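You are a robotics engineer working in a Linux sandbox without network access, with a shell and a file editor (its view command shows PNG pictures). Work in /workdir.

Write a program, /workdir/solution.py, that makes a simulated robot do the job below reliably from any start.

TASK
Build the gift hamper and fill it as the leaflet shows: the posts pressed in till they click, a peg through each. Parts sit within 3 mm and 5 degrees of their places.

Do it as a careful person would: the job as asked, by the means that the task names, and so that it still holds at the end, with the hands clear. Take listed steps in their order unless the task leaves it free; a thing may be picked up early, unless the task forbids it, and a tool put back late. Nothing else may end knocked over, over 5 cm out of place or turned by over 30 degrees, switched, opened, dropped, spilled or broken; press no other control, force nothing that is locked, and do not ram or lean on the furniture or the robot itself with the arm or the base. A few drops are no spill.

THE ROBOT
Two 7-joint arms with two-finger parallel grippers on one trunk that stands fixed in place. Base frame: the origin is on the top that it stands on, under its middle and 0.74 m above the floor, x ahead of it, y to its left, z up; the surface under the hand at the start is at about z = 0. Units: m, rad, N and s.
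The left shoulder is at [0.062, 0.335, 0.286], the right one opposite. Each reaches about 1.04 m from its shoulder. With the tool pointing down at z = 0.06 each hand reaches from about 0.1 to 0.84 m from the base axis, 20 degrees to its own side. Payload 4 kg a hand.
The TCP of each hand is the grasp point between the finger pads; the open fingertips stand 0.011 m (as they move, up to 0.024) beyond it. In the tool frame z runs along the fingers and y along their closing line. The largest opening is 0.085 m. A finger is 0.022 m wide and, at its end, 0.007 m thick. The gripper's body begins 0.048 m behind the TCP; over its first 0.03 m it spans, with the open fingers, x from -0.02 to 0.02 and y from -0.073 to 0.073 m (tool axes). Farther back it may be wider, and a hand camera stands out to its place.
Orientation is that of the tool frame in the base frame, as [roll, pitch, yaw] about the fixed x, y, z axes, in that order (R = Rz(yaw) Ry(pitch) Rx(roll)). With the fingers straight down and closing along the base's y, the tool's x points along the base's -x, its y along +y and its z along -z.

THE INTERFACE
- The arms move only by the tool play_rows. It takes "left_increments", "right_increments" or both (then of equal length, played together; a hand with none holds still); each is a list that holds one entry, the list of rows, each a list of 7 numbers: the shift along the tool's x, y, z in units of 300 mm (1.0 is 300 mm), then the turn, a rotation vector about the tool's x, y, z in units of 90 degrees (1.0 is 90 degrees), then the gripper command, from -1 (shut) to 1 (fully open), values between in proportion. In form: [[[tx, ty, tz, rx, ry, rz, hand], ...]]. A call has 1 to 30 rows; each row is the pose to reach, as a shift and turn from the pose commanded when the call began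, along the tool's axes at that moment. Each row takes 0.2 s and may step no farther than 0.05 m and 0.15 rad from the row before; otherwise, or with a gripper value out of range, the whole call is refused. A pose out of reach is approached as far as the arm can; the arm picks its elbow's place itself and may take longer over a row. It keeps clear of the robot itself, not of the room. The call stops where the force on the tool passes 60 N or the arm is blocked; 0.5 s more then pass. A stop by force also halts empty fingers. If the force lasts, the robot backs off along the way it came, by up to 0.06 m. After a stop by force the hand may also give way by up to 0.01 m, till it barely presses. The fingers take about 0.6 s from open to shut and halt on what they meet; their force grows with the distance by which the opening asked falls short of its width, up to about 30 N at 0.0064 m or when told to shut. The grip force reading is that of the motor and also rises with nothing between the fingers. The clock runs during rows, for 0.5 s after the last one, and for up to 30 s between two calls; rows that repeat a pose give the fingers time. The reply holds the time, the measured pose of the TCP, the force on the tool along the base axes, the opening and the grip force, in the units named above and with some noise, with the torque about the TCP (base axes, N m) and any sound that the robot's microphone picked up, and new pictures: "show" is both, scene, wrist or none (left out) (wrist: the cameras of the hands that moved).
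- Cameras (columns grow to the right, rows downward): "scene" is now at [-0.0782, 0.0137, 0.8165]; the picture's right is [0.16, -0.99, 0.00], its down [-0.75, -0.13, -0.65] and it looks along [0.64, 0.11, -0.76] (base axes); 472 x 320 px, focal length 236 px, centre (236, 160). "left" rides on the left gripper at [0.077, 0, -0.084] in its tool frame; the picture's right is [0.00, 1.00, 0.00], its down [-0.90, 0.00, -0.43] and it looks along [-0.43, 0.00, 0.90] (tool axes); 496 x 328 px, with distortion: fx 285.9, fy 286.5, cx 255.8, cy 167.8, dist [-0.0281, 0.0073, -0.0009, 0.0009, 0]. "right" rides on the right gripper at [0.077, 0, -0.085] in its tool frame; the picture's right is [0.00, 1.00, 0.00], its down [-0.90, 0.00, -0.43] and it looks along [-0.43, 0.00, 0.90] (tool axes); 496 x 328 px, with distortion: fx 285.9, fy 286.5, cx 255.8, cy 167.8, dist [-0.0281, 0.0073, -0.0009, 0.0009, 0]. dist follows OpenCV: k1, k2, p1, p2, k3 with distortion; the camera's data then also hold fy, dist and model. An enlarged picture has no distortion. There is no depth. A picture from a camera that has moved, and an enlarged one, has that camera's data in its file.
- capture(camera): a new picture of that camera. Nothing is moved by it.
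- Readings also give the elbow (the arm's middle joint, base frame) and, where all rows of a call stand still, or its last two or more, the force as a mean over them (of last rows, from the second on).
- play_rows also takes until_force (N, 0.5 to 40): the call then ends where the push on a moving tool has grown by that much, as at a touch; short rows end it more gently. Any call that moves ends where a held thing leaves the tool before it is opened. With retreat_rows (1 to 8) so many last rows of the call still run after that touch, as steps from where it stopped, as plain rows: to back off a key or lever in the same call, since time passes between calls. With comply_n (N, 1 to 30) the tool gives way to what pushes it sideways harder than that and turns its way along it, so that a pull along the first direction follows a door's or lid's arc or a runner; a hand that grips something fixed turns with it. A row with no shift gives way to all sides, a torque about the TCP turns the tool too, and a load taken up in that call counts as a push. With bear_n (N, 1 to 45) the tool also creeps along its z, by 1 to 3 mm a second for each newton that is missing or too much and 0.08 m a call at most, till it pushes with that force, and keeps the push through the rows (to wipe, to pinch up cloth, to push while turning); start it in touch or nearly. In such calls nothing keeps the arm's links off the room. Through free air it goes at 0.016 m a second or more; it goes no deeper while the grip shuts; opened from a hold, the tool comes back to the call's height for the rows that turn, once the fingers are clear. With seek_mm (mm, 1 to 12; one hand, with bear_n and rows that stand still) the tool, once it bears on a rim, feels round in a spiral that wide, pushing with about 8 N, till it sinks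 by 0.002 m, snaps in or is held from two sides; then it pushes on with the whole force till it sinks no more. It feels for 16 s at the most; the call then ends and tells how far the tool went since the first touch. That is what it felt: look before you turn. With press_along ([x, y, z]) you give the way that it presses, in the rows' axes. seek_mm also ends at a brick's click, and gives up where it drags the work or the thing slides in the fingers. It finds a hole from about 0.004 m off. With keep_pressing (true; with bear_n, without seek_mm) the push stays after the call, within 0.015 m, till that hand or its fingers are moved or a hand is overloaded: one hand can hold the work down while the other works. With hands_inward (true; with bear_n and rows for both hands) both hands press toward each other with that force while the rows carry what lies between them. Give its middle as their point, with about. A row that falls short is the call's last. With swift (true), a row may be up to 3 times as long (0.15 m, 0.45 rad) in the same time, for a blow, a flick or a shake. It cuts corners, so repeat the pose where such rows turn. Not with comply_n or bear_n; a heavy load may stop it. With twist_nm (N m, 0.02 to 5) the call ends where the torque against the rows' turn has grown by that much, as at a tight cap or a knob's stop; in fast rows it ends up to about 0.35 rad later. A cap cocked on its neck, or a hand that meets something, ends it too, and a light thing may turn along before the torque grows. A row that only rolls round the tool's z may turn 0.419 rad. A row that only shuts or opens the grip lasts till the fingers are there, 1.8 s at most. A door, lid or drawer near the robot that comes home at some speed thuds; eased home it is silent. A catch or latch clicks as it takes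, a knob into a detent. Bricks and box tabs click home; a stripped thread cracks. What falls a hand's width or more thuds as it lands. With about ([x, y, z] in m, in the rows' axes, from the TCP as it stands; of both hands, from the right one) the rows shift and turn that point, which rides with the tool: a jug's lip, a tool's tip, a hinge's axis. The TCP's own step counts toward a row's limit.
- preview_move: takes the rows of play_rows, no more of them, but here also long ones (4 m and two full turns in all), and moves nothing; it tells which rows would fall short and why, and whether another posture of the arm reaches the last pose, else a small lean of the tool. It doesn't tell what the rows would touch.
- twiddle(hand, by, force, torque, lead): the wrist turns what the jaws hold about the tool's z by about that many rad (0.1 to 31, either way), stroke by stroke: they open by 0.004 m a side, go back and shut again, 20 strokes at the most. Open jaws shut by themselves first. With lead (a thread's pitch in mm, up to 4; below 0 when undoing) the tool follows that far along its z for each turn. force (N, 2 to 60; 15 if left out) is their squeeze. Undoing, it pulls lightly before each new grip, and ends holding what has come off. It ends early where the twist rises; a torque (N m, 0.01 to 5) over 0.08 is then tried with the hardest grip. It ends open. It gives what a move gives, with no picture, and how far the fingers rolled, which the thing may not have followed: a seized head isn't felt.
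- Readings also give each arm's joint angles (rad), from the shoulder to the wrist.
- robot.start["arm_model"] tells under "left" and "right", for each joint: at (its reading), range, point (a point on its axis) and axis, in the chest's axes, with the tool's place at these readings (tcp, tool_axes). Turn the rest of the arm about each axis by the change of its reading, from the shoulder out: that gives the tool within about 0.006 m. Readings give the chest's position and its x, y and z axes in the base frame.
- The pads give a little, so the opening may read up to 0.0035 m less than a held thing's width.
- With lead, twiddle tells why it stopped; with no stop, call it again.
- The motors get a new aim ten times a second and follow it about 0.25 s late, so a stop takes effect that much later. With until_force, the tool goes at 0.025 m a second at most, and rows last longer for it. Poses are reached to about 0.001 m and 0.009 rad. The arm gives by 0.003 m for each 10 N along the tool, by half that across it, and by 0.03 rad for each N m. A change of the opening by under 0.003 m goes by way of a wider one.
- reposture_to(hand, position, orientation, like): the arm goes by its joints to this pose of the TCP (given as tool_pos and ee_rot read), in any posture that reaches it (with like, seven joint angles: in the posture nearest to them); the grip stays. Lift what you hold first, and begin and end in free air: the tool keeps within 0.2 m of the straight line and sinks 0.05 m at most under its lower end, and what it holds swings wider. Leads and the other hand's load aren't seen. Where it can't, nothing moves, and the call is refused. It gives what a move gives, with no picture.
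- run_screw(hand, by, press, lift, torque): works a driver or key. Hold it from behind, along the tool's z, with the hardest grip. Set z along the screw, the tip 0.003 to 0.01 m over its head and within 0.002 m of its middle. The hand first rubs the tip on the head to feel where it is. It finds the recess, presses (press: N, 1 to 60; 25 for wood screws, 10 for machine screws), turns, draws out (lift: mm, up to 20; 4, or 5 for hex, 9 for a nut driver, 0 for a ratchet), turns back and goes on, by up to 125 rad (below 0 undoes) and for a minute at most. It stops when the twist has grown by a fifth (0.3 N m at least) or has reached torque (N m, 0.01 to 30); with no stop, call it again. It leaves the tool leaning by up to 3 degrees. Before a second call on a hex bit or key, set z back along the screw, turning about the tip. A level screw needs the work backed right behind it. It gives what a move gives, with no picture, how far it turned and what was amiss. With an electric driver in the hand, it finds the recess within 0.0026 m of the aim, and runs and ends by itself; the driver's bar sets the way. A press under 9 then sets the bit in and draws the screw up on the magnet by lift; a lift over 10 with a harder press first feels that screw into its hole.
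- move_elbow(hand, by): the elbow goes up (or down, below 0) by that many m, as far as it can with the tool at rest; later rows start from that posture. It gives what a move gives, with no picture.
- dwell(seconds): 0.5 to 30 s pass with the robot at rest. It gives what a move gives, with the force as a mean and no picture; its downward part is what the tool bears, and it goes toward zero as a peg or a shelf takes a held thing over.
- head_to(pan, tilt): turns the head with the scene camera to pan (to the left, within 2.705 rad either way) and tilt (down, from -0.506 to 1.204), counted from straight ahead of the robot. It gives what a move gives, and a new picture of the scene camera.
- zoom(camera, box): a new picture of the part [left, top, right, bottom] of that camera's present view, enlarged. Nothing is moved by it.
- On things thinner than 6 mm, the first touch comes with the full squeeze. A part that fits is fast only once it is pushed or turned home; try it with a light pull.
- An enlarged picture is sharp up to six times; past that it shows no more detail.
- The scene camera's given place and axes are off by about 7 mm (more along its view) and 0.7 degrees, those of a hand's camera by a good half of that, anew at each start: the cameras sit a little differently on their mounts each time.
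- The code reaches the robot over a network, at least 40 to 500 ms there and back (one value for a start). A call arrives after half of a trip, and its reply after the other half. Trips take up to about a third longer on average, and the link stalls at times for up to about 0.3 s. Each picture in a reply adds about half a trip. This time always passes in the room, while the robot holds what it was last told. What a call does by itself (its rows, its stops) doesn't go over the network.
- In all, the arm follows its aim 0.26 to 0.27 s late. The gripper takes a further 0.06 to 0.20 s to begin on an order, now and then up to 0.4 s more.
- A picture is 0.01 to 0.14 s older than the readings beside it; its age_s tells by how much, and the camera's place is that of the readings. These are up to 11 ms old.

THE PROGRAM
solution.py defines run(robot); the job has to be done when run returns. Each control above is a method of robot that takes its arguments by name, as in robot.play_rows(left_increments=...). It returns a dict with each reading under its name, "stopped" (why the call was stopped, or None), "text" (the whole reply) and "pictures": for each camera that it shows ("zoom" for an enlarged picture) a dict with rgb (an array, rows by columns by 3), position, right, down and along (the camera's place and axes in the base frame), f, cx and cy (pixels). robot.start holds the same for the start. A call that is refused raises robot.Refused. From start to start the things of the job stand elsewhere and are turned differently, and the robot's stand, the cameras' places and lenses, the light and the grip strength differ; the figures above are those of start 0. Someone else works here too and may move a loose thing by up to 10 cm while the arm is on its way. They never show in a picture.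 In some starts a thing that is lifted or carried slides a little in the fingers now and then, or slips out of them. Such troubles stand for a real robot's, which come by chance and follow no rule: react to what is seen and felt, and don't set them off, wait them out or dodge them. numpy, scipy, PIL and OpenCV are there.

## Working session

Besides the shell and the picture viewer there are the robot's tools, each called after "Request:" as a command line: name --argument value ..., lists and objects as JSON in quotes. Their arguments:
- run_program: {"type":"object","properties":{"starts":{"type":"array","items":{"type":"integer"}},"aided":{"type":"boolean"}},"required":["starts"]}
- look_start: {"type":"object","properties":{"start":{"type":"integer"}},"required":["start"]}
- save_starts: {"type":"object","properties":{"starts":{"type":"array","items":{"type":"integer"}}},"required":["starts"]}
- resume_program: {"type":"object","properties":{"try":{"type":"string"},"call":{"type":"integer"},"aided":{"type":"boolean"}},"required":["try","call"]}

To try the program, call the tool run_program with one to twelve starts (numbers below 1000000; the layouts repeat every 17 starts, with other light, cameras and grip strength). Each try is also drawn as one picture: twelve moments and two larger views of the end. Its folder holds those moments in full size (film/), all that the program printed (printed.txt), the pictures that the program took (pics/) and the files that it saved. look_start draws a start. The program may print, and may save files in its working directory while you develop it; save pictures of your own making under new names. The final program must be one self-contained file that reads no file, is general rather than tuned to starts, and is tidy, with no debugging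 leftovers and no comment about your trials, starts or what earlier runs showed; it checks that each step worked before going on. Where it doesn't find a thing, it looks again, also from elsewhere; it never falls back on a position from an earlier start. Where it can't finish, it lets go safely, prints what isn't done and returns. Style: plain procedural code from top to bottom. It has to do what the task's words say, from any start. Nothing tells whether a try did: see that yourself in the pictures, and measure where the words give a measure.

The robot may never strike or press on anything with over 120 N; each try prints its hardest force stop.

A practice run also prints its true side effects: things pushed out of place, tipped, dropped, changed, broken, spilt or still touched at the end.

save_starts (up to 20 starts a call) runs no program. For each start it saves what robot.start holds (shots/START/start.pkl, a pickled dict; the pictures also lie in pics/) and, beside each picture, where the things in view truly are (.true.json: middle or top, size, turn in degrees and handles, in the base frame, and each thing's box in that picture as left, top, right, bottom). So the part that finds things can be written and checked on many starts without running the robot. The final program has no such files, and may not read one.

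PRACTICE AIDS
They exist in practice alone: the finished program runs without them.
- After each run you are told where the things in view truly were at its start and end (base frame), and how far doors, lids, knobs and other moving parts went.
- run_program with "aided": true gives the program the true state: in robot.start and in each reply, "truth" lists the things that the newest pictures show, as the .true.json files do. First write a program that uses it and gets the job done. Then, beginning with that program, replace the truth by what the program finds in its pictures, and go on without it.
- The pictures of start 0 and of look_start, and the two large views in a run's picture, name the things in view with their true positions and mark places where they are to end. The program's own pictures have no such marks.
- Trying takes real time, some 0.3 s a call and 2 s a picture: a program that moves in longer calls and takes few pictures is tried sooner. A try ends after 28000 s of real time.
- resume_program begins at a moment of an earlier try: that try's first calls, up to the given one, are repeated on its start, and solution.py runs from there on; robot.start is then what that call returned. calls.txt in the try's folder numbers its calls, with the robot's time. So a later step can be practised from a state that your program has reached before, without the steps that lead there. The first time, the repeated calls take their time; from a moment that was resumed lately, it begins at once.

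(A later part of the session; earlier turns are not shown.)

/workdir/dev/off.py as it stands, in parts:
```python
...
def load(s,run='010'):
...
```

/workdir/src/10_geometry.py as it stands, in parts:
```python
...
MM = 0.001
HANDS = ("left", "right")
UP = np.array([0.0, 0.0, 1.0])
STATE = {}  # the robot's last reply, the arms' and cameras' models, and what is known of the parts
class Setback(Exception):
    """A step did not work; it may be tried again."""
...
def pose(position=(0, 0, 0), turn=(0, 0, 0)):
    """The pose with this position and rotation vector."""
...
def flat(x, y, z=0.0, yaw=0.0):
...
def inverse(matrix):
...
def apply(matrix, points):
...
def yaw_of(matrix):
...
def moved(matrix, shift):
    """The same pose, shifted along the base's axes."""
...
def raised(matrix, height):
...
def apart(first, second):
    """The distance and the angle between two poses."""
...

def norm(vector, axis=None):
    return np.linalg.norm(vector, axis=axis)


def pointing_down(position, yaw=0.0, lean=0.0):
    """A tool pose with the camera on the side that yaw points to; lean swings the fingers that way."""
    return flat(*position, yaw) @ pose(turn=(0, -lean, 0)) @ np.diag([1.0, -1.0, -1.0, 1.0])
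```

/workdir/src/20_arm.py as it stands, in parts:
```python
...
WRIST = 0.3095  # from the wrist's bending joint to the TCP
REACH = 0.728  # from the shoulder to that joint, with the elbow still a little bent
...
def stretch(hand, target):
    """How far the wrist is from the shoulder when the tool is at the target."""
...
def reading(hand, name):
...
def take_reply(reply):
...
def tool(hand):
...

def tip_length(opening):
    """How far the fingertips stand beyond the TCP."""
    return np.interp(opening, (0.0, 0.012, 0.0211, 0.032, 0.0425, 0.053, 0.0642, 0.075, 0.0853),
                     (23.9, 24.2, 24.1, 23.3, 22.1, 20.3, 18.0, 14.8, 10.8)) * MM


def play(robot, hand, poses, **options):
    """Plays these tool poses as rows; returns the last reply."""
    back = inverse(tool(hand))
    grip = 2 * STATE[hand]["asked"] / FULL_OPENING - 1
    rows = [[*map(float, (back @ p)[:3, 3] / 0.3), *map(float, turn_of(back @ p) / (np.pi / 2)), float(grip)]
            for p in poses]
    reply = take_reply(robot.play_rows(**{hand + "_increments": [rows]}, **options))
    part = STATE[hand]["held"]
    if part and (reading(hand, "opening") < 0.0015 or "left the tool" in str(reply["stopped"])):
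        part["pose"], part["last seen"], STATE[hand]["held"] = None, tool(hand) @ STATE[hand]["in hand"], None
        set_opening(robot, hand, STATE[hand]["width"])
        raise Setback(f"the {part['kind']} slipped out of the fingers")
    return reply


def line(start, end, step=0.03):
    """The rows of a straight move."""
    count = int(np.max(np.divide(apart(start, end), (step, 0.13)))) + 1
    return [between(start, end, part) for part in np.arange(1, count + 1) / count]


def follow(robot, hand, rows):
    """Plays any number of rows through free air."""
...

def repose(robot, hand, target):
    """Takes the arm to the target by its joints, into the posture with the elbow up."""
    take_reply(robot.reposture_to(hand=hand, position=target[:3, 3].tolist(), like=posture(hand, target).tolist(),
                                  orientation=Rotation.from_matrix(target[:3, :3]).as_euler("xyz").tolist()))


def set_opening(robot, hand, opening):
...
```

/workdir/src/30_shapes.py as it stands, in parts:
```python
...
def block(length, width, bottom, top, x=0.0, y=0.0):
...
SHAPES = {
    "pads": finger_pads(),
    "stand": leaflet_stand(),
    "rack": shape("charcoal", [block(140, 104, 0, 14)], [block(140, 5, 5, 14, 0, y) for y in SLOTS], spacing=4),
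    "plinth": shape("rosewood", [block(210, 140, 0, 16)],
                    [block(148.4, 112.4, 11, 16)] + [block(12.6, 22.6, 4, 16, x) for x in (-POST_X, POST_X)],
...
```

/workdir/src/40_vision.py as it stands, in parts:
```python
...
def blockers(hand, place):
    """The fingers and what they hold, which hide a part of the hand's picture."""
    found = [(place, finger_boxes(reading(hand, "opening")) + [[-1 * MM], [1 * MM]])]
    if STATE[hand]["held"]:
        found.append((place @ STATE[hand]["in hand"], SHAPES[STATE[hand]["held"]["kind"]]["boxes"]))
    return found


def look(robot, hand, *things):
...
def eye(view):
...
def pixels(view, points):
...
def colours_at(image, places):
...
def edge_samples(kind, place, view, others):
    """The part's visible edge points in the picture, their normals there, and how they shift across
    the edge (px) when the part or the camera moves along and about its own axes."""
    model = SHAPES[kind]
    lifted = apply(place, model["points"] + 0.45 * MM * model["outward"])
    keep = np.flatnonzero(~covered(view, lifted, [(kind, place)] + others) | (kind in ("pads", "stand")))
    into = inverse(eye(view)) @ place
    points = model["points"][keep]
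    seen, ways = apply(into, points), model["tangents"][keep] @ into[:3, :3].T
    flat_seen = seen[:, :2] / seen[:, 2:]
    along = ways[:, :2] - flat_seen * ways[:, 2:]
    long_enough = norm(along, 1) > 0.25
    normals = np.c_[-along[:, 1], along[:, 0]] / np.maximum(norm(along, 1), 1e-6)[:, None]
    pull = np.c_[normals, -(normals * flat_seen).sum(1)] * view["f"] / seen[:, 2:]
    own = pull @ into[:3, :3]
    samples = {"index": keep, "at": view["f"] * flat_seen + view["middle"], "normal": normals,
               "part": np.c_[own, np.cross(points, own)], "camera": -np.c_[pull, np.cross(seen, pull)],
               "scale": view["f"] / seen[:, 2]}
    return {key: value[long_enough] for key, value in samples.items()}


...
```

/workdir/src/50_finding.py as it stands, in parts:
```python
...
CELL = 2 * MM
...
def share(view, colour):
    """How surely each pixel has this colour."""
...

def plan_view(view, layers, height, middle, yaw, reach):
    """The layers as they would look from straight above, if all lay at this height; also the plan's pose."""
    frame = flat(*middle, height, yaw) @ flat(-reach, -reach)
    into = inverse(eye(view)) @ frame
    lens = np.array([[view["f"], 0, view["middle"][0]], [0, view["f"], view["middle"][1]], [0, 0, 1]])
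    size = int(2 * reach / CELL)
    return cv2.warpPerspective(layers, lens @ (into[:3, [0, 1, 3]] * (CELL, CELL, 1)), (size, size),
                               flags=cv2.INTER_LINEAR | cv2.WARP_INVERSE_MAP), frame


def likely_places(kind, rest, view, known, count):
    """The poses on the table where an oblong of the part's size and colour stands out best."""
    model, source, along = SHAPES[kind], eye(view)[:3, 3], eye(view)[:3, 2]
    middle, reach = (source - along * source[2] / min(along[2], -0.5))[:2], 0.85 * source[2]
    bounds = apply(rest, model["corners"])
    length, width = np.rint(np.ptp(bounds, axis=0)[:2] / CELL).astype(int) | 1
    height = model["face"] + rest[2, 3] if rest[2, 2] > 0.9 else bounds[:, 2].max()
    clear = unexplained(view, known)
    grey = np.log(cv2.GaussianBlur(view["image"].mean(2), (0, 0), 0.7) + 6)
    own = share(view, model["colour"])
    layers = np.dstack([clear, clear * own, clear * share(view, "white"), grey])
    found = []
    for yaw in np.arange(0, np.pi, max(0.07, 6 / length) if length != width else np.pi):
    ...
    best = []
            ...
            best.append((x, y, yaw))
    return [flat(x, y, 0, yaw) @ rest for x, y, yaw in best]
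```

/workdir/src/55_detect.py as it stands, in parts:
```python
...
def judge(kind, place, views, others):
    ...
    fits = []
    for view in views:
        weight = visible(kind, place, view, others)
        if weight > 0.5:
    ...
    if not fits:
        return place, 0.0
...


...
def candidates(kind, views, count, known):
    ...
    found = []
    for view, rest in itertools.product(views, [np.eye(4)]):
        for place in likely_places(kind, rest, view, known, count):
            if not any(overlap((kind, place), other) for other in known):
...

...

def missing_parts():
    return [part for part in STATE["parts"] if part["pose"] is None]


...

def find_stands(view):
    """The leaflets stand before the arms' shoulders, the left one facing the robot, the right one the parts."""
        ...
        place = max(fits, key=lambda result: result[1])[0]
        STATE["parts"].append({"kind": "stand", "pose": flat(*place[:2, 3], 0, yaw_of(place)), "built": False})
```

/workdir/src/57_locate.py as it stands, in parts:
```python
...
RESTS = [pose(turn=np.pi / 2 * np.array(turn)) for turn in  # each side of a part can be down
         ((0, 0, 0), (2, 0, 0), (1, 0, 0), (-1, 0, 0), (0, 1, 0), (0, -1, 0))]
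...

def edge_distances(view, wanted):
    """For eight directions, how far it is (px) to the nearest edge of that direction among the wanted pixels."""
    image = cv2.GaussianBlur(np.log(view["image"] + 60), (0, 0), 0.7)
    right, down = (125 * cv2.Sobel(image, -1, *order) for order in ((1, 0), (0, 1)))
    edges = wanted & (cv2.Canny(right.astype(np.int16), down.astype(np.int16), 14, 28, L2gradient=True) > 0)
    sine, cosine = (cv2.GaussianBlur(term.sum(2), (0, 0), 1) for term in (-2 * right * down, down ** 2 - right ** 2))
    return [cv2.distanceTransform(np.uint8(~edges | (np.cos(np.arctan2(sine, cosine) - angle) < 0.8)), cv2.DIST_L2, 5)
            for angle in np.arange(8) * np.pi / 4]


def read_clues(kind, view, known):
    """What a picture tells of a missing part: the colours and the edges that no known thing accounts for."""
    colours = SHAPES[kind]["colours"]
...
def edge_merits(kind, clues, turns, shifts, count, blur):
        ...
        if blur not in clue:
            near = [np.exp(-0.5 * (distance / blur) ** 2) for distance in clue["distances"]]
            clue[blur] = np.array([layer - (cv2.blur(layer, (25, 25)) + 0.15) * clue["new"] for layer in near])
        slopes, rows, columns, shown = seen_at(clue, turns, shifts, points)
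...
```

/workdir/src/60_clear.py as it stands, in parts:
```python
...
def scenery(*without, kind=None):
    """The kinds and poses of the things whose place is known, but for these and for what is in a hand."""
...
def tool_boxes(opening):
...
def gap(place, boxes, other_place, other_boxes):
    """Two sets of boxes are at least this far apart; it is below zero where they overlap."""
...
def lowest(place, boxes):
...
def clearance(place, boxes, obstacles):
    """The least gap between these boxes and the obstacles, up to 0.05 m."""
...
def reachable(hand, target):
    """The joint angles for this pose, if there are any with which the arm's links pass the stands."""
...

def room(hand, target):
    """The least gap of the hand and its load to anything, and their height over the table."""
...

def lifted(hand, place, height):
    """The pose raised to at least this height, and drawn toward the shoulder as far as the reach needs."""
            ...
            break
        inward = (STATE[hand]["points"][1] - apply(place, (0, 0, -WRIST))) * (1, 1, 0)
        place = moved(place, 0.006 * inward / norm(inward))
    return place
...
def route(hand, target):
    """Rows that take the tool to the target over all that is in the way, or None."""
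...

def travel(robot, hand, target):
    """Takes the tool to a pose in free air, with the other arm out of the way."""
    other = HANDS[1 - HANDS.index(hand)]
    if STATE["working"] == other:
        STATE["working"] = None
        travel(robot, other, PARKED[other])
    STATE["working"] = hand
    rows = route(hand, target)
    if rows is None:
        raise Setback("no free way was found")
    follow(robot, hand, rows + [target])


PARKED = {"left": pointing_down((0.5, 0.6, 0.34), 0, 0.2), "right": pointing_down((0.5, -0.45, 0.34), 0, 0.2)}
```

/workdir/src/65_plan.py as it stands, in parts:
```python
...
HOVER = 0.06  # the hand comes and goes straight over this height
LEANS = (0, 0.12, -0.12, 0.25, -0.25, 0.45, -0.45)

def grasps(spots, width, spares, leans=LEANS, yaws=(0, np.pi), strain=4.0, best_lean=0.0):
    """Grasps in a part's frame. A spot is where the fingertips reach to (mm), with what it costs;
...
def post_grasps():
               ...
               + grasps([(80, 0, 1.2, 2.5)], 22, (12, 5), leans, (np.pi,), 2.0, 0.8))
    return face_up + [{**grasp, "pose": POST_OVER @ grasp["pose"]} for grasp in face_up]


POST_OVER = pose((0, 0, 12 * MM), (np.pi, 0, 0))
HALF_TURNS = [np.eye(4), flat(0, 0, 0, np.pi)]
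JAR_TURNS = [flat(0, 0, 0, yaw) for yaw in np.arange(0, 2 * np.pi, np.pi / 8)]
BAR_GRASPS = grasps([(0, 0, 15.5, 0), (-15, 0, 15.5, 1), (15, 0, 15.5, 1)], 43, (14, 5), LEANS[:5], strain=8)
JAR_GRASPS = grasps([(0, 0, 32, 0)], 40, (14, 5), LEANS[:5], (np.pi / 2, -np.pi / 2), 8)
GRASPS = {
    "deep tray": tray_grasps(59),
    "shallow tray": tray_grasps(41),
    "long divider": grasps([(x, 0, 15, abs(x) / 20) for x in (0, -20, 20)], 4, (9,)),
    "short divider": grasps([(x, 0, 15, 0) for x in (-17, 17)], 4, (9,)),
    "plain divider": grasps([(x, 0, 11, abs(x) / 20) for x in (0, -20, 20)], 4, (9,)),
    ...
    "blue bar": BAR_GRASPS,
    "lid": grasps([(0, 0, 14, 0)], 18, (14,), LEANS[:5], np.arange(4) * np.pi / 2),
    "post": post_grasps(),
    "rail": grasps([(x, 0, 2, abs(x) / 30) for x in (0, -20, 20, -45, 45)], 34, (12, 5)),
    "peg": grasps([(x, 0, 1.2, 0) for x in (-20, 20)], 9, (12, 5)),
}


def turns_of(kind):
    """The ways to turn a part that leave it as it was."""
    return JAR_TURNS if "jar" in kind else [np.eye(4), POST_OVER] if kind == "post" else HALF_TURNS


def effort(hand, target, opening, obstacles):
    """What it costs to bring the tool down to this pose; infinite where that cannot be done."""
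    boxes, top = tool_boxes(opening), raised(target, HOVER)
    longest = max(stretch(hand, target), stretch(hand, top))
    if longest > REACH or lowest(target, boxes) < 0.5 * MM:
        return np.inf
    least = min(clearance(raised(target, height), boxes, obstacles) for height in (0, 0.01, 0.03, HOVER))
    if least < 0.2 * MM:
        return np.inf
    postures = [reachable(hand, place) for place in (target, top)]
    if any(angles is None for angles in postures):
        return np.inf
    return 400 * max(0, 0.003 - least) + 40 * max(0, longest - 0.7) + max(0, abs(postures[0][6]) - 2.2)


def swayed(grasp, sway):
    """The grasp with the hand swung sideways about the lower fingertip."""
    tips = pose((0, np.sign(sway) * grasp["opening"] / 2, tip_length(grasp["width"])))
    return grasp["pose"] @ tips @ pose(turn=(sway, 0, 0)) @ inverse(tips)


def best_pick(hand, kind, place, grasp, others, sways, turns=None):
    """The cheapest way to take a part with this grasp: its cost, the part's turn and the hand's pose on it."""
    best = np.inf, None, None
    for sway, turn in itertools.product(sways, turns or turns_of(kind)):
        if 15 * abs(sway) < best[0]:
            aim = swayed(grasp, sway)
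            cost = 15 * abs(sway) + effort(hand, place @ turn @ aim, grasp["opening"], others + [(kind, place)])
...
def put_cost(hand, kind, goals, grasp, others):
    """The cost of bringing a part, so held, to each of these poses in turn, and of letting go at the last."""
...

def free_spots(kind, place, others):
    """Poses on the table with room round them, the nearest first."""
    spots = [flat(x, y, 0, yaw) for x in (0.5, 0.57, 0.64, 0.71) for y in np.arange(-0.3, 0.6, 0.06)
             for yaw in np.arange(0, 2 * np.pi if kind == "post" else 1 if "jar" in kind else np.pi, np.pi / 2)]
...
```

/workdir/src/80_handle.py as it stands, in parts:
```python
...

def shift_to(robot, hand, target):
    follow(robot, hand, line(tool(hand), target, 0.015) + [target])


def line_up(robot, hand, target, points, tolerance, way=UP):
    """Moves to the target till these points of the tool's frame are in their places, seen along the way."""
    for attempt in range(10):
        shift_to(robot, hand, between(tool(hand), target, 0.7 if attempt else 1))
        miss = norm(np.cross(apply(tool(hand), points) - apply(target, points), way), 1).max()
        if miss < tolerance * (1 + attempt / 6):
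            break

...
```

View /workdir/pics/a.png

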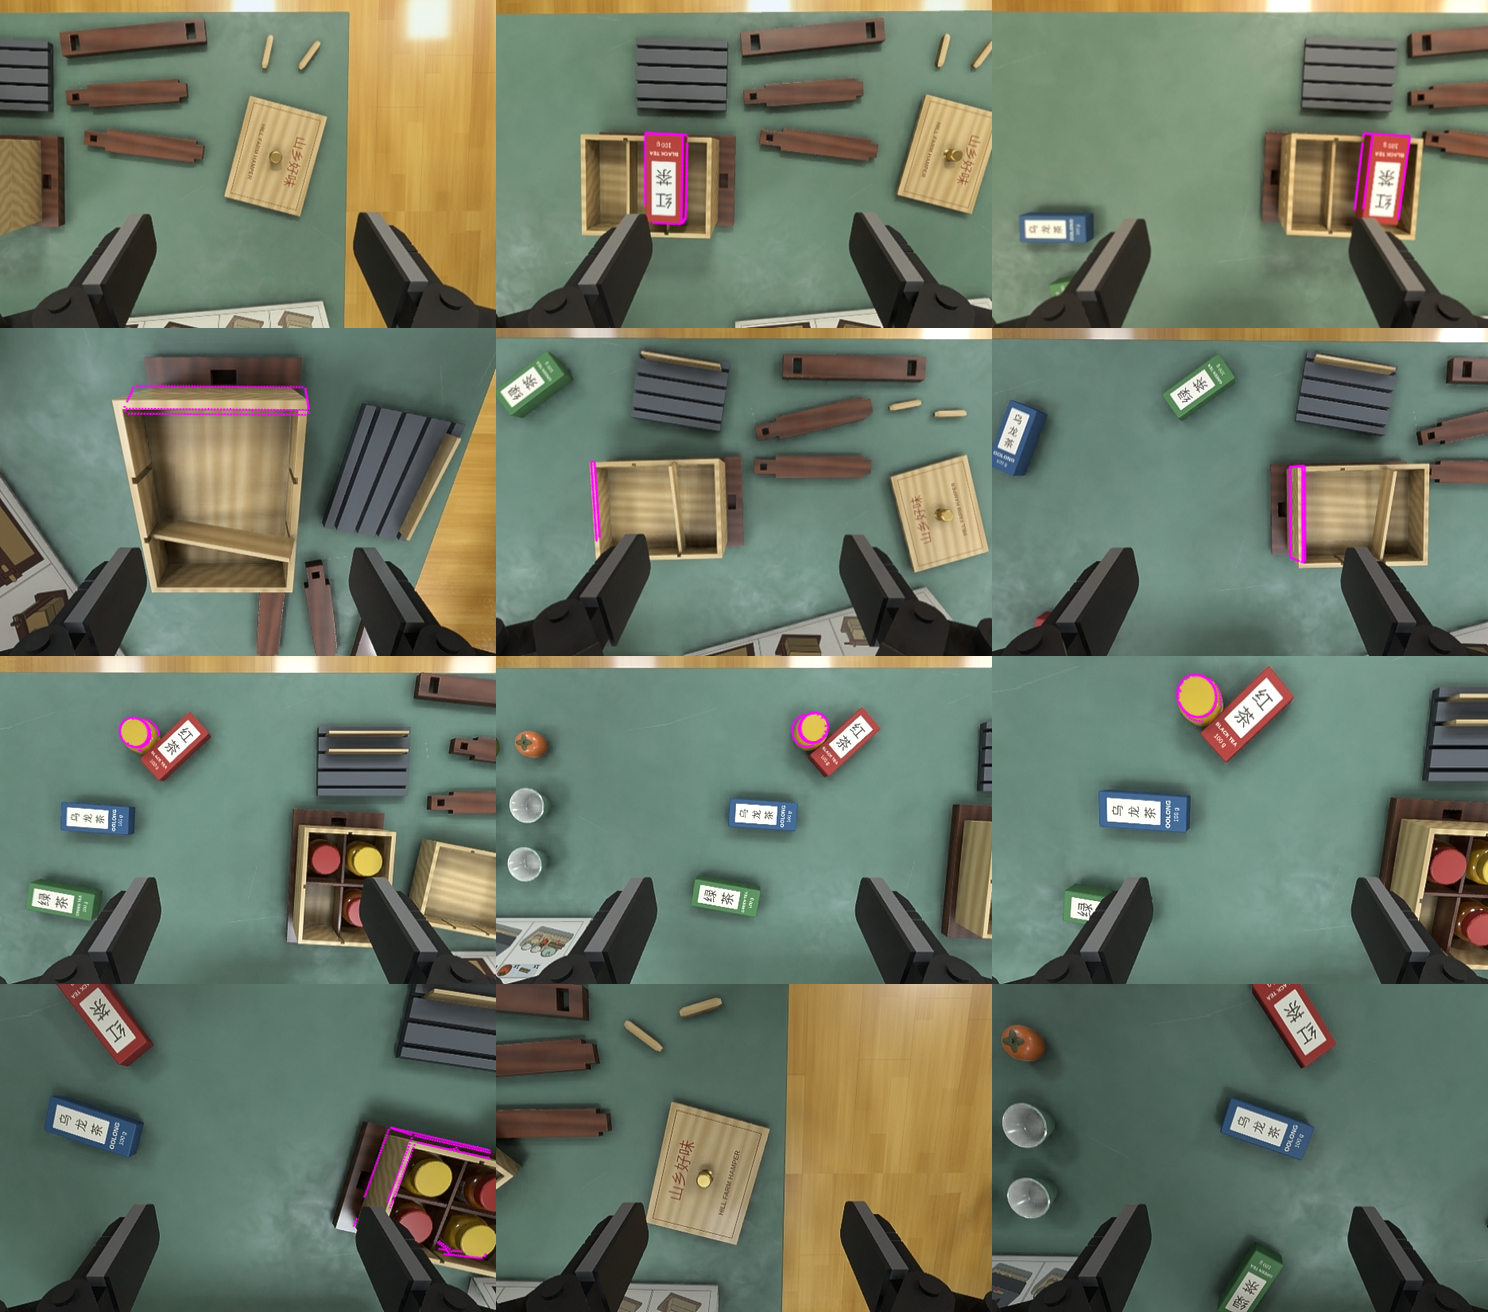

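```bash
cd /workdir; export OMP_NUM_THREADS=1 OPENBLAS_NUM_THREADS=1; cat > dev/t15.py <<'E'
exec(open('/workdir/dev/off.py').read())
run,kind,*ns=sys.argv[1].split(',');D=pickle.load(open(f'/workdir/runs/{run}/log.pkl','rb'));STATE.update(D['state'])
print([(k,(p[:3,3]*1000).round()) for k,p in scenery() if 'div' in k or 'tray' in k or 'plinth' in k])
ims=[]
for n in ns:
    v={**D['views'][int(n)],'image':D['views'][int(n)]['image'].astype(np.float32)};c=read_clues(kind,v,scenery())
    a=v['image'][...,::-1].copy();a[~c['new']]*=0.5;a[np.min(c['distances'],0)==0]=(255,0,255)
    ims.append(np.vstack([a,np.dstack([127+127*c['colour']]*3)]))
cv2.imwrite('/workdir/pics/a.png',np.hstack(ims))
E
python3 dev/t15.py "017_start12,plain divider,292,295,302"
```

```text
[('plinth', array([572., 113.,   0.])), ('deep tray', array([572., 113.,  11.])), ('long divider', array([572., 113.,  20.])), ('short divider', array([572., 113.,  20.])), ('shallow tray', array([572., 113.,  65.])), ('plain divider', array([785.,  99.,   5.]))][ WARN:0@1.036] global loadsave.cpp:1063 imwrite_ Unsupported depth image for selected encoder is fallbacked to CV_8U.
```

View /workdir/pics/a.png

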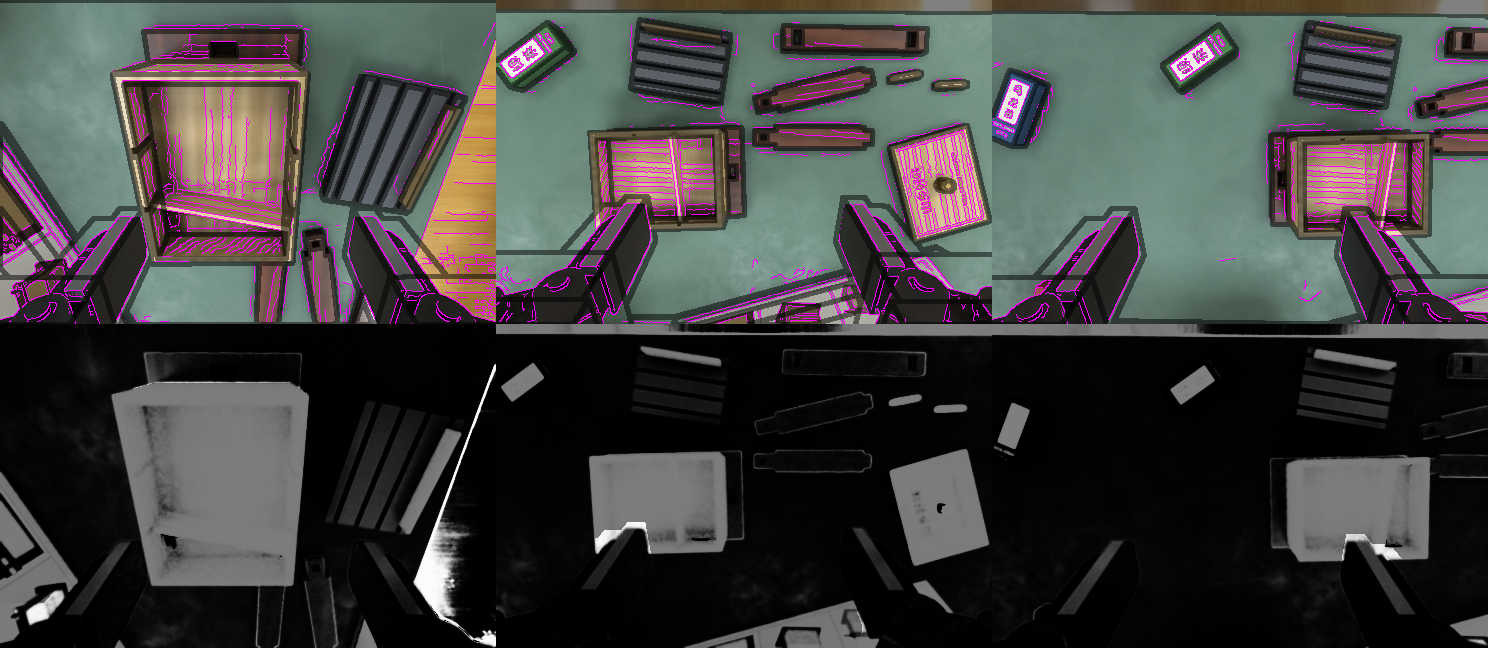

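```bash
cd /workdir; ls shots | tr '\n' ' '; python3 - <<'E'
import json,glob,collections,numpy as np
R=collections.defaultdict(list)
for f in glob.glob('/workdir/shots/*/pics/*.true.json'):
    d=json.load(open(f));d=d if isinstance(d,list) else d.get('things',d)
    for t in d:
        c=t.get('centre') or t.get('middle') or t.get('top')
        R[t['name']].append(c[:2]+[f.split('/')[3]])
for k,v in sorted(R.items()):
    a=np.array([x[:2] for x in v]);print(k,len({x[2] for x in v}),a.min(0).round(2),a.max(0).round(2))
E
```

```text
0 1 10 11 12 13 14 15 16 2 3 4 5 6 7 8 9 bamboo peg 14 [ 0.63 -0.38] [ 0.79 -0.24]
blue tea bar 17 [0.5  0.41] [0.76 0.62]
deep hamper tray 17 [0.44 0.32] [0.54 0.44]
green tea bar 17 [0.4  0.33] [0.77 0.62]
hamper handle rail 3 [ 0.76 -0.14] [ 0.8  -0.09]
hamper lid 17 [ 0.46 -0.33] [ 0.61 -0.29]
hamper plinth 17 [0.51 0.11] [0.57 0.16]
long notched divider 17 [0.64 0.09] [0.72 0.18]
plain divider 17 [0.69 0.09] [0.79 0.19]
red tea bar 16 [0.37 0.36] [0.75 0.6 ]
shallow hamper tray 17 [ 0.46 -0.17] [ 0.54 -0.07]
short notched divider 17 [0.67 0.09] [0.74 0.18]
small dark honey jar 17 [0.38 0.07] [0.8  0.59]
small pale honey jar 17 [0.4 0.2] [0.8  0.62]
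```

```bash
cd /workdir; cat > dev/edit1.py <<'E'
def sub(name,*pairs):
    p=f'/workdir/src/{name}.py';s=open(p).read()
    for a,b in zip(pairs[::2],pairs[1::2]):
        assert s.count(a)==1,(name,s.count(a),a)
        s=s.replace(a,b)
    open(p,'w').write(s)
def cut(name,a,b,new=''):
    "replace from the start of a up to the start of b (None: the end)"
    p=f'/workdir/src/{name}.py';s=open(p).read()
    assert s.count(a)==1,(name,s.count(a),a)
    i=s.index(a);j=len(s) if b is None else s.index(b,i+1)
    open(p,'w').write(s[:i]+new+s[j:])
E
cat > /tmp/e.py <<'E'
exec(open('/workdir/dev/edit1.py').read())
sub('10_geometry','''def norm(vector, axis=None):
    return np.linalg.norm(vector, axis=axis)
''','''def norm(vector, axis=None):
    return np.linalg.norm(vector, axis=axis)


def unit(vector):
    return vector / norm(vector)


def about(point, turn):
    """The turn about this point."""
    return pose(point, turn) @ pose(-np.asarray(point))
''')
sub('20_arm','''def tip_length(opening):''','''def other_hand(hand):
    return HANDS[1 - HANDS.index(hand)]


def load_pose(hand):
    return tool(hand) @ STATE[hand]["in hand"]


def holding_at(hand, place):
    """The tool's pose that has the held part at this pose."""
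    return place @ inverse(STATE[hand]["in hand"])


def tip_length(opening):''')
cut('20_arm','''    part = STATE[hand]["held"]
    if part and''','def line(','''    for holder in HANDS:
        part, slipped = STATE[holder]["held"], holder == hand and "left the tool" in str(reply["stopped"])
        if part and (slipped or reading(holder, "opening") < 0.0015):
            STATE[holder]["held"] = None
            lose(part, load_pose(holder))
            set_opening(robot, holder, STATE[holder]["width"])
            raise Setback(f"the {part['kind']} slipped out of the fingers")
    return reply


def lose(part, place):
    """Notes that the part may lie anyhow near this pose."""
    part.update({"pose": None, "fell near": apply(place, SHAPES[part["kind"]]["corners"].mean(0))})


''')
sub('20_arm','''def repose(robot''','''def shift_to(robot, hand, target):
    follow(robot, hand, line(tool(hand), target, 0.015) + [target])


def raise_elbow(robot, hand):
    """The arm lets its elbow sink as it goes; the plans count on an elbow that is up."""
    if abs(reading(hand, "joint angles")[2]) > 0.3:
        take_reply(robot.move_elbow(hand=hand, by=0.1))


def repose(robot''')
sub('40_vision','''        found.append((place @ STATE[hand]["in hand"], SHAPES[STATE[hand]["held"]["kind"]]["boxes"]))
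    return found''','''        found.append((place @ STATE[hand]["in hand"], SHAPES[STATE[hand]["held"]["kind"]]["boxes"]))
    elif STATE[other_hand(hand)]["held"]:
        found.append(bodies(other_hand(hand), tool(other_hand(hand)))[0])
    return found''',
'''"part": np.c_[own, np.cross(points, own)], "camera": -np.c_[pull, np.cross(seen, pull)],
               "scale"''','''"part": np.c_[own, np.cross(points, own)], "scale"''',
'when the part or the camera moves','when the part moves')
sub('55_detect','''    for view, rest in itertools.product(views, [np.eye(4)]):
        for place in likely_places(kind, rest, view, known, count):''','''    for view in views:
        for place in likely_places(kind, view, known, count):''',
'''def missing_parts():
    return [part for part in STATE["parts"] if part["pose"] is None]''','''def missing_parts():
    """The parts whose place is not known, and that should stand as they were laid out."""
    return [part for part in STATE["parts"] if part["pose"] is None and part["fell near"] is None]''',
'''STATE["parts"].append({"kind": "stand", "pose": flat(*place[:2, 3], 0, yaw_of(place)), "built": False})''',
'''STATE["parts"].append(new_part("stand", flat(*place[:2, 3], 0, yaw_of(place))))''',
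'''def find_stands(view):''','''def new_part(kind, place=None):
    return {"kind": kind, "pose": place, "built": False, "fell near": None}


def find_stands(view):''')
sub('50_finding','def likely_places(kind, rest, view, known, count):','def likely_places(kind, view, known, count):',
'''    bounds = apply(rest, model["corners"])
    length, width = np.rint(np.ptp(bounds, axis=0)[:2] / CELL).astype(int) | 1
    height = model["face"] + rest[2, 3] if rest[2, 2] > 0.9 else bounds[:, 2].max()
''','''    length, width = np.rint(np.ptp(model["corners"], axis=0)[:2] / CELL).astype(int) | 1
''','plan_view(view, layers, height, middle, yaw, reach)\n        inner','plan_view(view, layers, model["face"], middle, yaw, reach)\n        inner',
'[flat(x, y, 0, yaw) @ rest for','[flat(x, y, 0, yaw) for')
cut('57_locate','def edge_distances','def read_clues','''def edge_distances(view, wanted):
    """For faint, plain and strong edges among the wanted pixels, and for each of eight directions, how far
    it is (px) to the nearest such edge."""
    image = cv2.GaussianBlur(np.log(view["image"] + 60), (0, 0), 0.7)
    right, down = (125 * cv2.Sobel(image, -1, *order) for order in ((1, 0), (0, 1)))
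    sine, cosine = (cv2.GaussianBlur(term.sum(2), (0, 0), 1) for term in (-2 * right * down, down ** 2 - right ** 2))
    along = [wanted & (np.cos(np.arctan2(sine, cosine) - angle) > 0.8) for angle in np.arange(8) * np.pi / 4]
    edges = [cv2.Canny(np.int16(right), np.int16(down), low, 1.4 * low, L2gradient=True) > 0 for low in (18, 36, 64)]
    return np.array([[cv2.distanceTransform(np.uint8(~(edge & way)), cv2.DIST_L2, 5) for way in along] for edge in edges])


''')
sub('57_locate','''near = [np.exp(-0.5 * (distance / blur) ** 2) for distance in clue["distances"]]''','''near = np.exp(-0.5 * (clue["distances"] / blur) ** 2).mean(0)''',
'(25, 25)) + 0.15)','(25, 25)) + 0.1)')
open('/workdir/src/57_locate.py','a').write('''

def underside(kind, place):
    return min(lowest(place, SHAPES[kind]["boxes"]), apply(place, SHAPES[kind]["points"])[:, 2].min())


def lies_flat(kind, place):
    return np.abs(place[2, :3]).max() > 0.99999 and underside(kind, place) < 0.006


def label_shown(place, views):
    """How clearly the views show a bar's label on the top that it has in this pose."""
    points = apply(place, np.mgrid[-10:11:4, -10:11:4, 24:25].reshape(3, -1).T * MM)
    return sum(colours_at(share(view, "white"), pixels(view, points)[None]).mean() - 0.25
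               for view in views if unit(eye(view)[:3, 3] - points[0]) @ place[:3, 2] > 0.2)


def settle(kind, place, views):
    """Settles what a part's edges leave open: a jar's spin, a bar's upper side, and whether it lies quite flat."""
    if "jar" in kind:
        place = place @ flat(0, 0, 0, np.arctan2(place[2, 1], place[2, 0]))
    if "bar" in kind:
        place = max(place, place @ turned_over(kind), key=lambda place: label_shown(place, views))
    side = np.abs(place[2, :3]).argmax()
    lean = np.cross(place[:3, side] * np.sign(place[2, side]), UP)
    level_place = about(apply(place, SHAPES[kind]["corners"].mean(0)), lean) @ place
    if norm(lean) < (0.15 if kind == "peg" else 0.08) and underside(kind, level_place) < 0.002:
        return raised(level_place, -underside(kind, level_place))
    return place


def turned_over(kind):
    return about(SHAPES[kind]["corners"].mean(0), (np.pi, 0, 0))
''')
cut('60_clear','def room(hand','def lifted','''def bodies(hand, place):
    """The hand and its load, with the tool at this pose."""
    part = STATE[hand]["held"]
    load = [(place @ STATE[hand]["in hand"], SHAPES[part["kind"]]["boxes"])] if part else []
    return [(place, tool_boxes(reading(hand, "opening")))] + load


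def room(hand, target):
    """The least gap of the hand and its load to anything, and their height over the table."""
    own, others = bodies(hand, target), bodies(other_hand(hand), tool(other_hand(hand)))
    gaps = [clearance(*body, scenery()) for body in own] + [gap(*body, *other) for body in own for other in others]
    return min(gaps), min(lowest(*body) for body in own)


''')
cut('60_clear','def travel(','PARKED = ','''def travel(robot, hand, target):
    """Takes the tool to a pose in free air, with the other arm out of the way unless it holds something."""
    other = other_hand(hand)
    if STATE["working"] == other and not STATE[other]["held"]:
        STATE["working"] = None
        travel(robot, other, PARKED[other])
    STATE["working"] = hand
    rows = route(hand, target)
    if rows is None:
        raise Setback("no free way was found")
    rows.append(target)
    for stage in np.array_split(rows, len(rows) // 18 + 1):
        follow(robot, hand, list(stage))
        raise_elbow(robot, hand)


''')
sub('60_clear','inward = (STATE[hand]["points"][1] - apply(place, (0, 0, -WRIST))) * (1, 1, 0)\n        place = moved(place, 0.006 * inward / norm(inward))',
'place = moved(place, 0.006 * unit((STATE[hand]["points"][1] - apply(place, (0, 0, -WRIST))) * (1, 1, 0)))')
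# ---- plan
sub('65_plan','''    return face_up + [{**grasp, "pose": POST_OVER @ grasp["pose"]} for grasp in face_up]


POST_OVER = pose((0, 0, 12 * MM), (np.pi, 0, 0))
HALF_TURNS = [np.eye(4), flat(0, 0, 0, np.pi)]
JAR_TURNS = [flat(0, 0, 0, yaw) for yaw in np.arange(0, 2 * np.pi, np.pi / 8)]
''','''    return face_up + [{**grasp, "pose": turned_over("post") @ grasp["pose"]} for grasp in face_up]


def pinches(piece, widest=50):
    """Grasps from all sides on a block of a part (mm)."""
    found = []
    for frame in [flat(0, 0, 0, yaw) @ rest for rest in RESTS for yaw in (0, np.pi / 2)]:
        (left, front, bottom), (right, back, top) = np.sort(apply(frame, piece), 0)
        if back - front < widest:
            reach = min(max(0, (right - left) / 2 - 11), 65)
            spots = [((left + right) / 2 + x, (front + back) / 2, max(bottom + 1, top - 17), 1 + abs(x) / 100)
                     for x in np.linspace(-reach, reach, 1 + 2 * min(2, round(reach / 20)))]
            leans = (0, 0.4, -0.4, 0.8, -0.8)
            found += [{**grasp, "pose": inverse(frame) @ grasp["pose"]} for grasp in
                      grasps(spots, back - front, (14, 6), leans, strain=4 if top - bottom < 6 else 0.5)]
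    return found


def wall_pinches(height):
    return sum((pinches(block(160, 6, 5, height, 0, 59 * side), 10) + pinches(block(6, 124, 5, height, 77 * side), 10)
                for side in (-1, 1)), [])


def jar_pinches():
    """Grasps across the jar's body and across its ends, from all round."""
    middles = [(pointing_down((0, 0, 15 * MM), 0, lean), 47.5) for lean in np.arange(16) * np.pi / 8]
    middles += [(pose((0, 0, 21 * MM), (side * np.pi / 2, 0, 0)), 42) for side in (-1, 1)]
    return [{"pose": middle @ pose((0, 0, 8 * MM - tip_length(width * MM))), "width": width * MM,
             "opening": (width + spare) * MM, "cost": 1 + 2 * (width < 45) + 0.5 * (spare < 14)}
            for middle, width in middles for spare in (14, 5)]


''',
'''    "lid": grasps([(0, 0, 14, 0)], 18, (14,), LEANS[:5], np.arange(4) * np.pi / 2),''',
'''    "lid": grasps([(0, 0, 14, 0)], 18, (14,), LEANS[:5], np.arange(4) * np.pi / 2),''',
'''    "peg": grasps([(x, 0, 1.2, 0) for x in (-20, 20)], 9, (12, 5)),
}
''','''    "peg": grasps([(x, 0, 1.2, 0) for x in (-20, 20)], 9, (12, 5)),
}
PINCHES = {  # for a part that has fallen, or that is hard to reach
    "deep tray": wall_pinches(59),
    "shallow tray": wall_pinches(41),
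    "long divider": pinches(block(153, 4, 0, 30)),
    "short divider": pinches(block(117, 4, 0, 30)),
    "plain divider": pinches(block(117, 4, 0, 25)),
    **dict.fromkeys(("dark jar", "pale jar"), jar_pinches()),
    **dict.fromkeys(("red bar", "green bar", "blue bar"), pinches(block(104, 43, 0, 24))),
    "lid": pinches(block(160, 124, 0, 11.5))
    + grasps([(0, 0, 14, 1)], 18, (14,), (0, 0.4, -0.4, 0.8, -0.8), np.arange(8) * np.pi / 4),
    "post": pinches(block(140, 34, 0, 12, -11)),
    "rail": pinches(block(150, 34, 0, 14)),
    "peg": pinches(block(39, 9, 0, 9)),
}
''')
cut('65_plan','def turns_of','def swayed','''def turns_of(kind):
    """The ways to turn a part that leave it as it was."""
    spins = 16 if "jar" in kind else 1 if kind == "post" else 2
    rolls = 4 if kind == "peg" else 2 if kind in ("post", "rail", "plain divider") else 1
    return [about(SHAPES[kind]["corners"].mean(0), (2 * np.pi * roll / rolls, 0, 0)) @ flat(0, 0, 0, 2 * np.pi * spin / spins)
            for roll in range(rolls) for spin in range(spins)]


def way_out(target):
    """The direction along the fingers' faces that is the most nearly upward."""
    return unit(UP - target[2, 1] * target[:3, 1])


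def effort(hand, target, opening, obstacles):
    """What it costs to bring the tool down to this pose; infinite where that cannot be done."""
    if target[2, 2] > -0.3:
        return np.inf
    boxes, places = tool_boxes(opening), [moved(target, far * way_out(target)) for far in (0, 0.01, 0.03, HOVER)]
    longest = max(stretch(hand, target), stretch(hand, places[-1]))
    if longest > REACH or lowest(target, boxes) < 0.5 * MM:
        return np.inf
    least = min(clearance(place, boxes, obstacles) for place in places)
    if least < 0.2 * MM:
        return np.inf
    postures = [reachable(hand, place) for place in (target, places[-1])]
    if any(angles is None for angles in postures):
        return np.inf
    return (400 * max(0, 0.003 - least) + 40 * max(0, longest - 0.7) + max(0, abs(postures[0][6]) - 2.2)
            + 2 * abs(target[2, 1]))


''')
cut('65_plan','def free_spots',None,'''def free_spots(kind, place, others, rest=np.eye(4)):
    """Poses on the bare table, with this side down and with room round them, the nearest first."""
    rest = pose(-apply(rest, SHAPES[kind]["corners"].mean(0))) @ rest
    yaws = np.arange(0, 2 * np.pi, np.pi / 2 if kind == "post" or rest[2, 2] < 0.9 else np.pi / 4)
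    yaws = yaws[:len(yaws) if kind == "post" or rest[2, 2] < 0.9 else 1 if "jar" in kind else 4:1]
    spots = [flat(x, y, -underside(kind, rest), yaw) @ rest
             for x in (0.5, 0.57, 0.64, 0.71) for y in np.arange(-0.3, 0.6, 0.06) for yaw in yaws]
    spots = [spot for spot in spots if is_bare(kind, spot) and clearance(spot, SHAPES[kind]["boxes"], others) > 0.03]
    return sorted(spots, key=lambda spot: apart(spot, place)[0] + 2 * abs(spot[0, 3] - 0.57))


def cheapest(options, count):
    return sorted((option for option in options if option["cost"] < np.inf), key=lambda option: option["cost"])[:count]


def all_picks(kind, place, others):
    """The plans that take the part up at all, the cheapest first."""
    sways = (0, 0.06, -0.06) if "divider" in kind else (0, 0.08, -0.08, 0.16, -0.16, 0.24, -0.24)
    return cheapest([{**grasp, "hand": hand, "turn": turn, "aim": aim, "cost": grasp["cost"] + cost}
                     for grasp in GRASPS[kind] + PINCHES[kind] for hand in HANDS
                     for cost, turn, aim in [best_pick(hand, kind, place, grasp, others, sways)]], None)


def best_detour(kind, place, picks, goals, others, limit):
    """A spot on the table from which the part goes to its goals better, and the pick that brings it there."""
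    best = None, None
    picks = [(pick, spin) for pick in picks for spin in turns_of(kind)
             if (spin @ pick["pose"])[2, 2] < -0.3 and abs((spin @ pick["pose"])[2, 1]) < 0.1][:40]
    puts = cheapest([{**grasp, "hand": hand, "cost": grasp["cost"] + put_cost(hand, kind, goals, grasp, others)}
                     for grasp in GRASPS[kind] for hand in HANDS], 12)
    for spot in free_spots(kind, place, others) if picks and puts else ():
        if picks[0][0]["cost"] / 2 + puts[0]["cost"] + 0.2 > limit:
            break
        second = min(put["cost"] + best_pick(put["hand"], kind, spot, put, others, (0,))[0]
                     if put["cost"] < limit else np.inf for put in puts)
        for pick, spin in picks:
            if pick["cost"] / 2 + second < limit:
                cost = (pick["cost"] + put_cost(pick["hand"], kind, [spot @ spin], pick, others)) / 2 + second
                if cost < limit:
                    limit, best = cost, (spot @ spin, pick)
    return best


def meeting_place(holds, others):
    """A pose of the part in the air at which both hands, coming from their own sides, have these holds on it."""
    wrists = [apply(holds[hand], (0, 0, -WRIST)) for hand in HANDS]
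    middle, across = sum(holds[hand][:3, 3] for hand in HANDS) / 2, unit(wrists[0] - wrists[1])
    ahead = unit(np.cross(across, sum(wrists) / 2 - middle + 0.1 * MM))
    frame = pose(middle, Rotation.from_matrix(np.c_[ahead, across, np.cross(ahead, across)]).as_rotvec())
    best, least = None, np.inf
    for (x, y), roll in itertools.product(((0.58, -0.1), (0.58, 0), (0.65, -0.05)), np.arange(-3, 5) * np.pi / 4):
        for height in (0.16, 0.22, 0.28):
            place = pose((x, y, height), (0, -roll, 0)) @ inverse(frame)
            targets = [(hand, place @ holds[hand] @ pose((0, 0, -back))) for hand in HANDS for back in (0, HOVER)]
            boxes = tool_boxes(0.06)
            if all(lowest(target, boxes) > 0.08 and clearance(target, boxes, others) > 0.04 for _, target in targets):
                postures = [reachable(hand, target) for hand, target in targets]
                if all(angles is not None for angles in postures):
                    strain = height + np.abs(np.array(postures)[:, 4:] - (0, 1.1, 0)).max(0) @ (0.1, 0.2, 0.05)
                    best, least = (place, strain) if strain < least else (best, least)
                    break
    return best


def best_exchange(kind, picks, others):
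    """A pick, where in the air the other hand then takes the part over, and its plan for that; or None."""
    options = []
    for pick, grasp, turn in itertools.product(picks[:30], GRASPS[kind], turns_of(kind)):
        boxes = tool_boxes(pick["width"] + SPARE), tool_boxes(grasp["width"] + SPARE)
        gaps = (gap(pick["pose"] @ pose((0, 0, -back)), boxes[0], turn @ grasp["pose"] @ pose((0, 0, -ahead)), boxes[1])
                for back, ahead in ((0, 0), (0.025, 0), (0, 0.025), (0.05, 0), (0, 0.05)))
        least = next(gaps)
        if least > 0.005 and min(gaps) > 0.005:
            options.append({"cost": pick["cost"] + grasp["cost"] + 150 * max(0, 0.02 - least), "pick": pick,
                            "plan": {**grasp, "hand": other_hand(pick["hand"]), "turn": turn, "aim": grasp["pose"],
                                     "opening": grasp["width"] + SPARE}})
    for option in cheapest(options, 60):
        pick, plan = option["pick"], option["plan"]
        place = meeting_place({pick["hand"]: pick["pose"], plan["hand"]: plan["turn"] @ plan["pose"]}, others)
        if place is not None:
            return pick, place, plan
    return None
''')
sub('65_plan','''    yaws = np.arange(0, 2 * np.pi, np.pi / 2 if kind == "post" or rest[2, 2] < 0.9 else np.pi / 4)
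    yaws = yaws[:len(yaws) if kind == "post" or rest[2, 2] < 0.9 else 1 if "jar" in kind else 4:1]
''','''    yaws = np.arange(4 if kind == "post" or rest[2, 2] < 0.9 else 1 if "jar" in kind else 2) * np.pi / 2
''','''LEANS = (0,''','''SPARE = 0.014  # the fingers are this much wider than the part when it goes from hand to hand
LEANS = (0,''')
E
python3 /tmp/e.py
```

```text
(no output)
```

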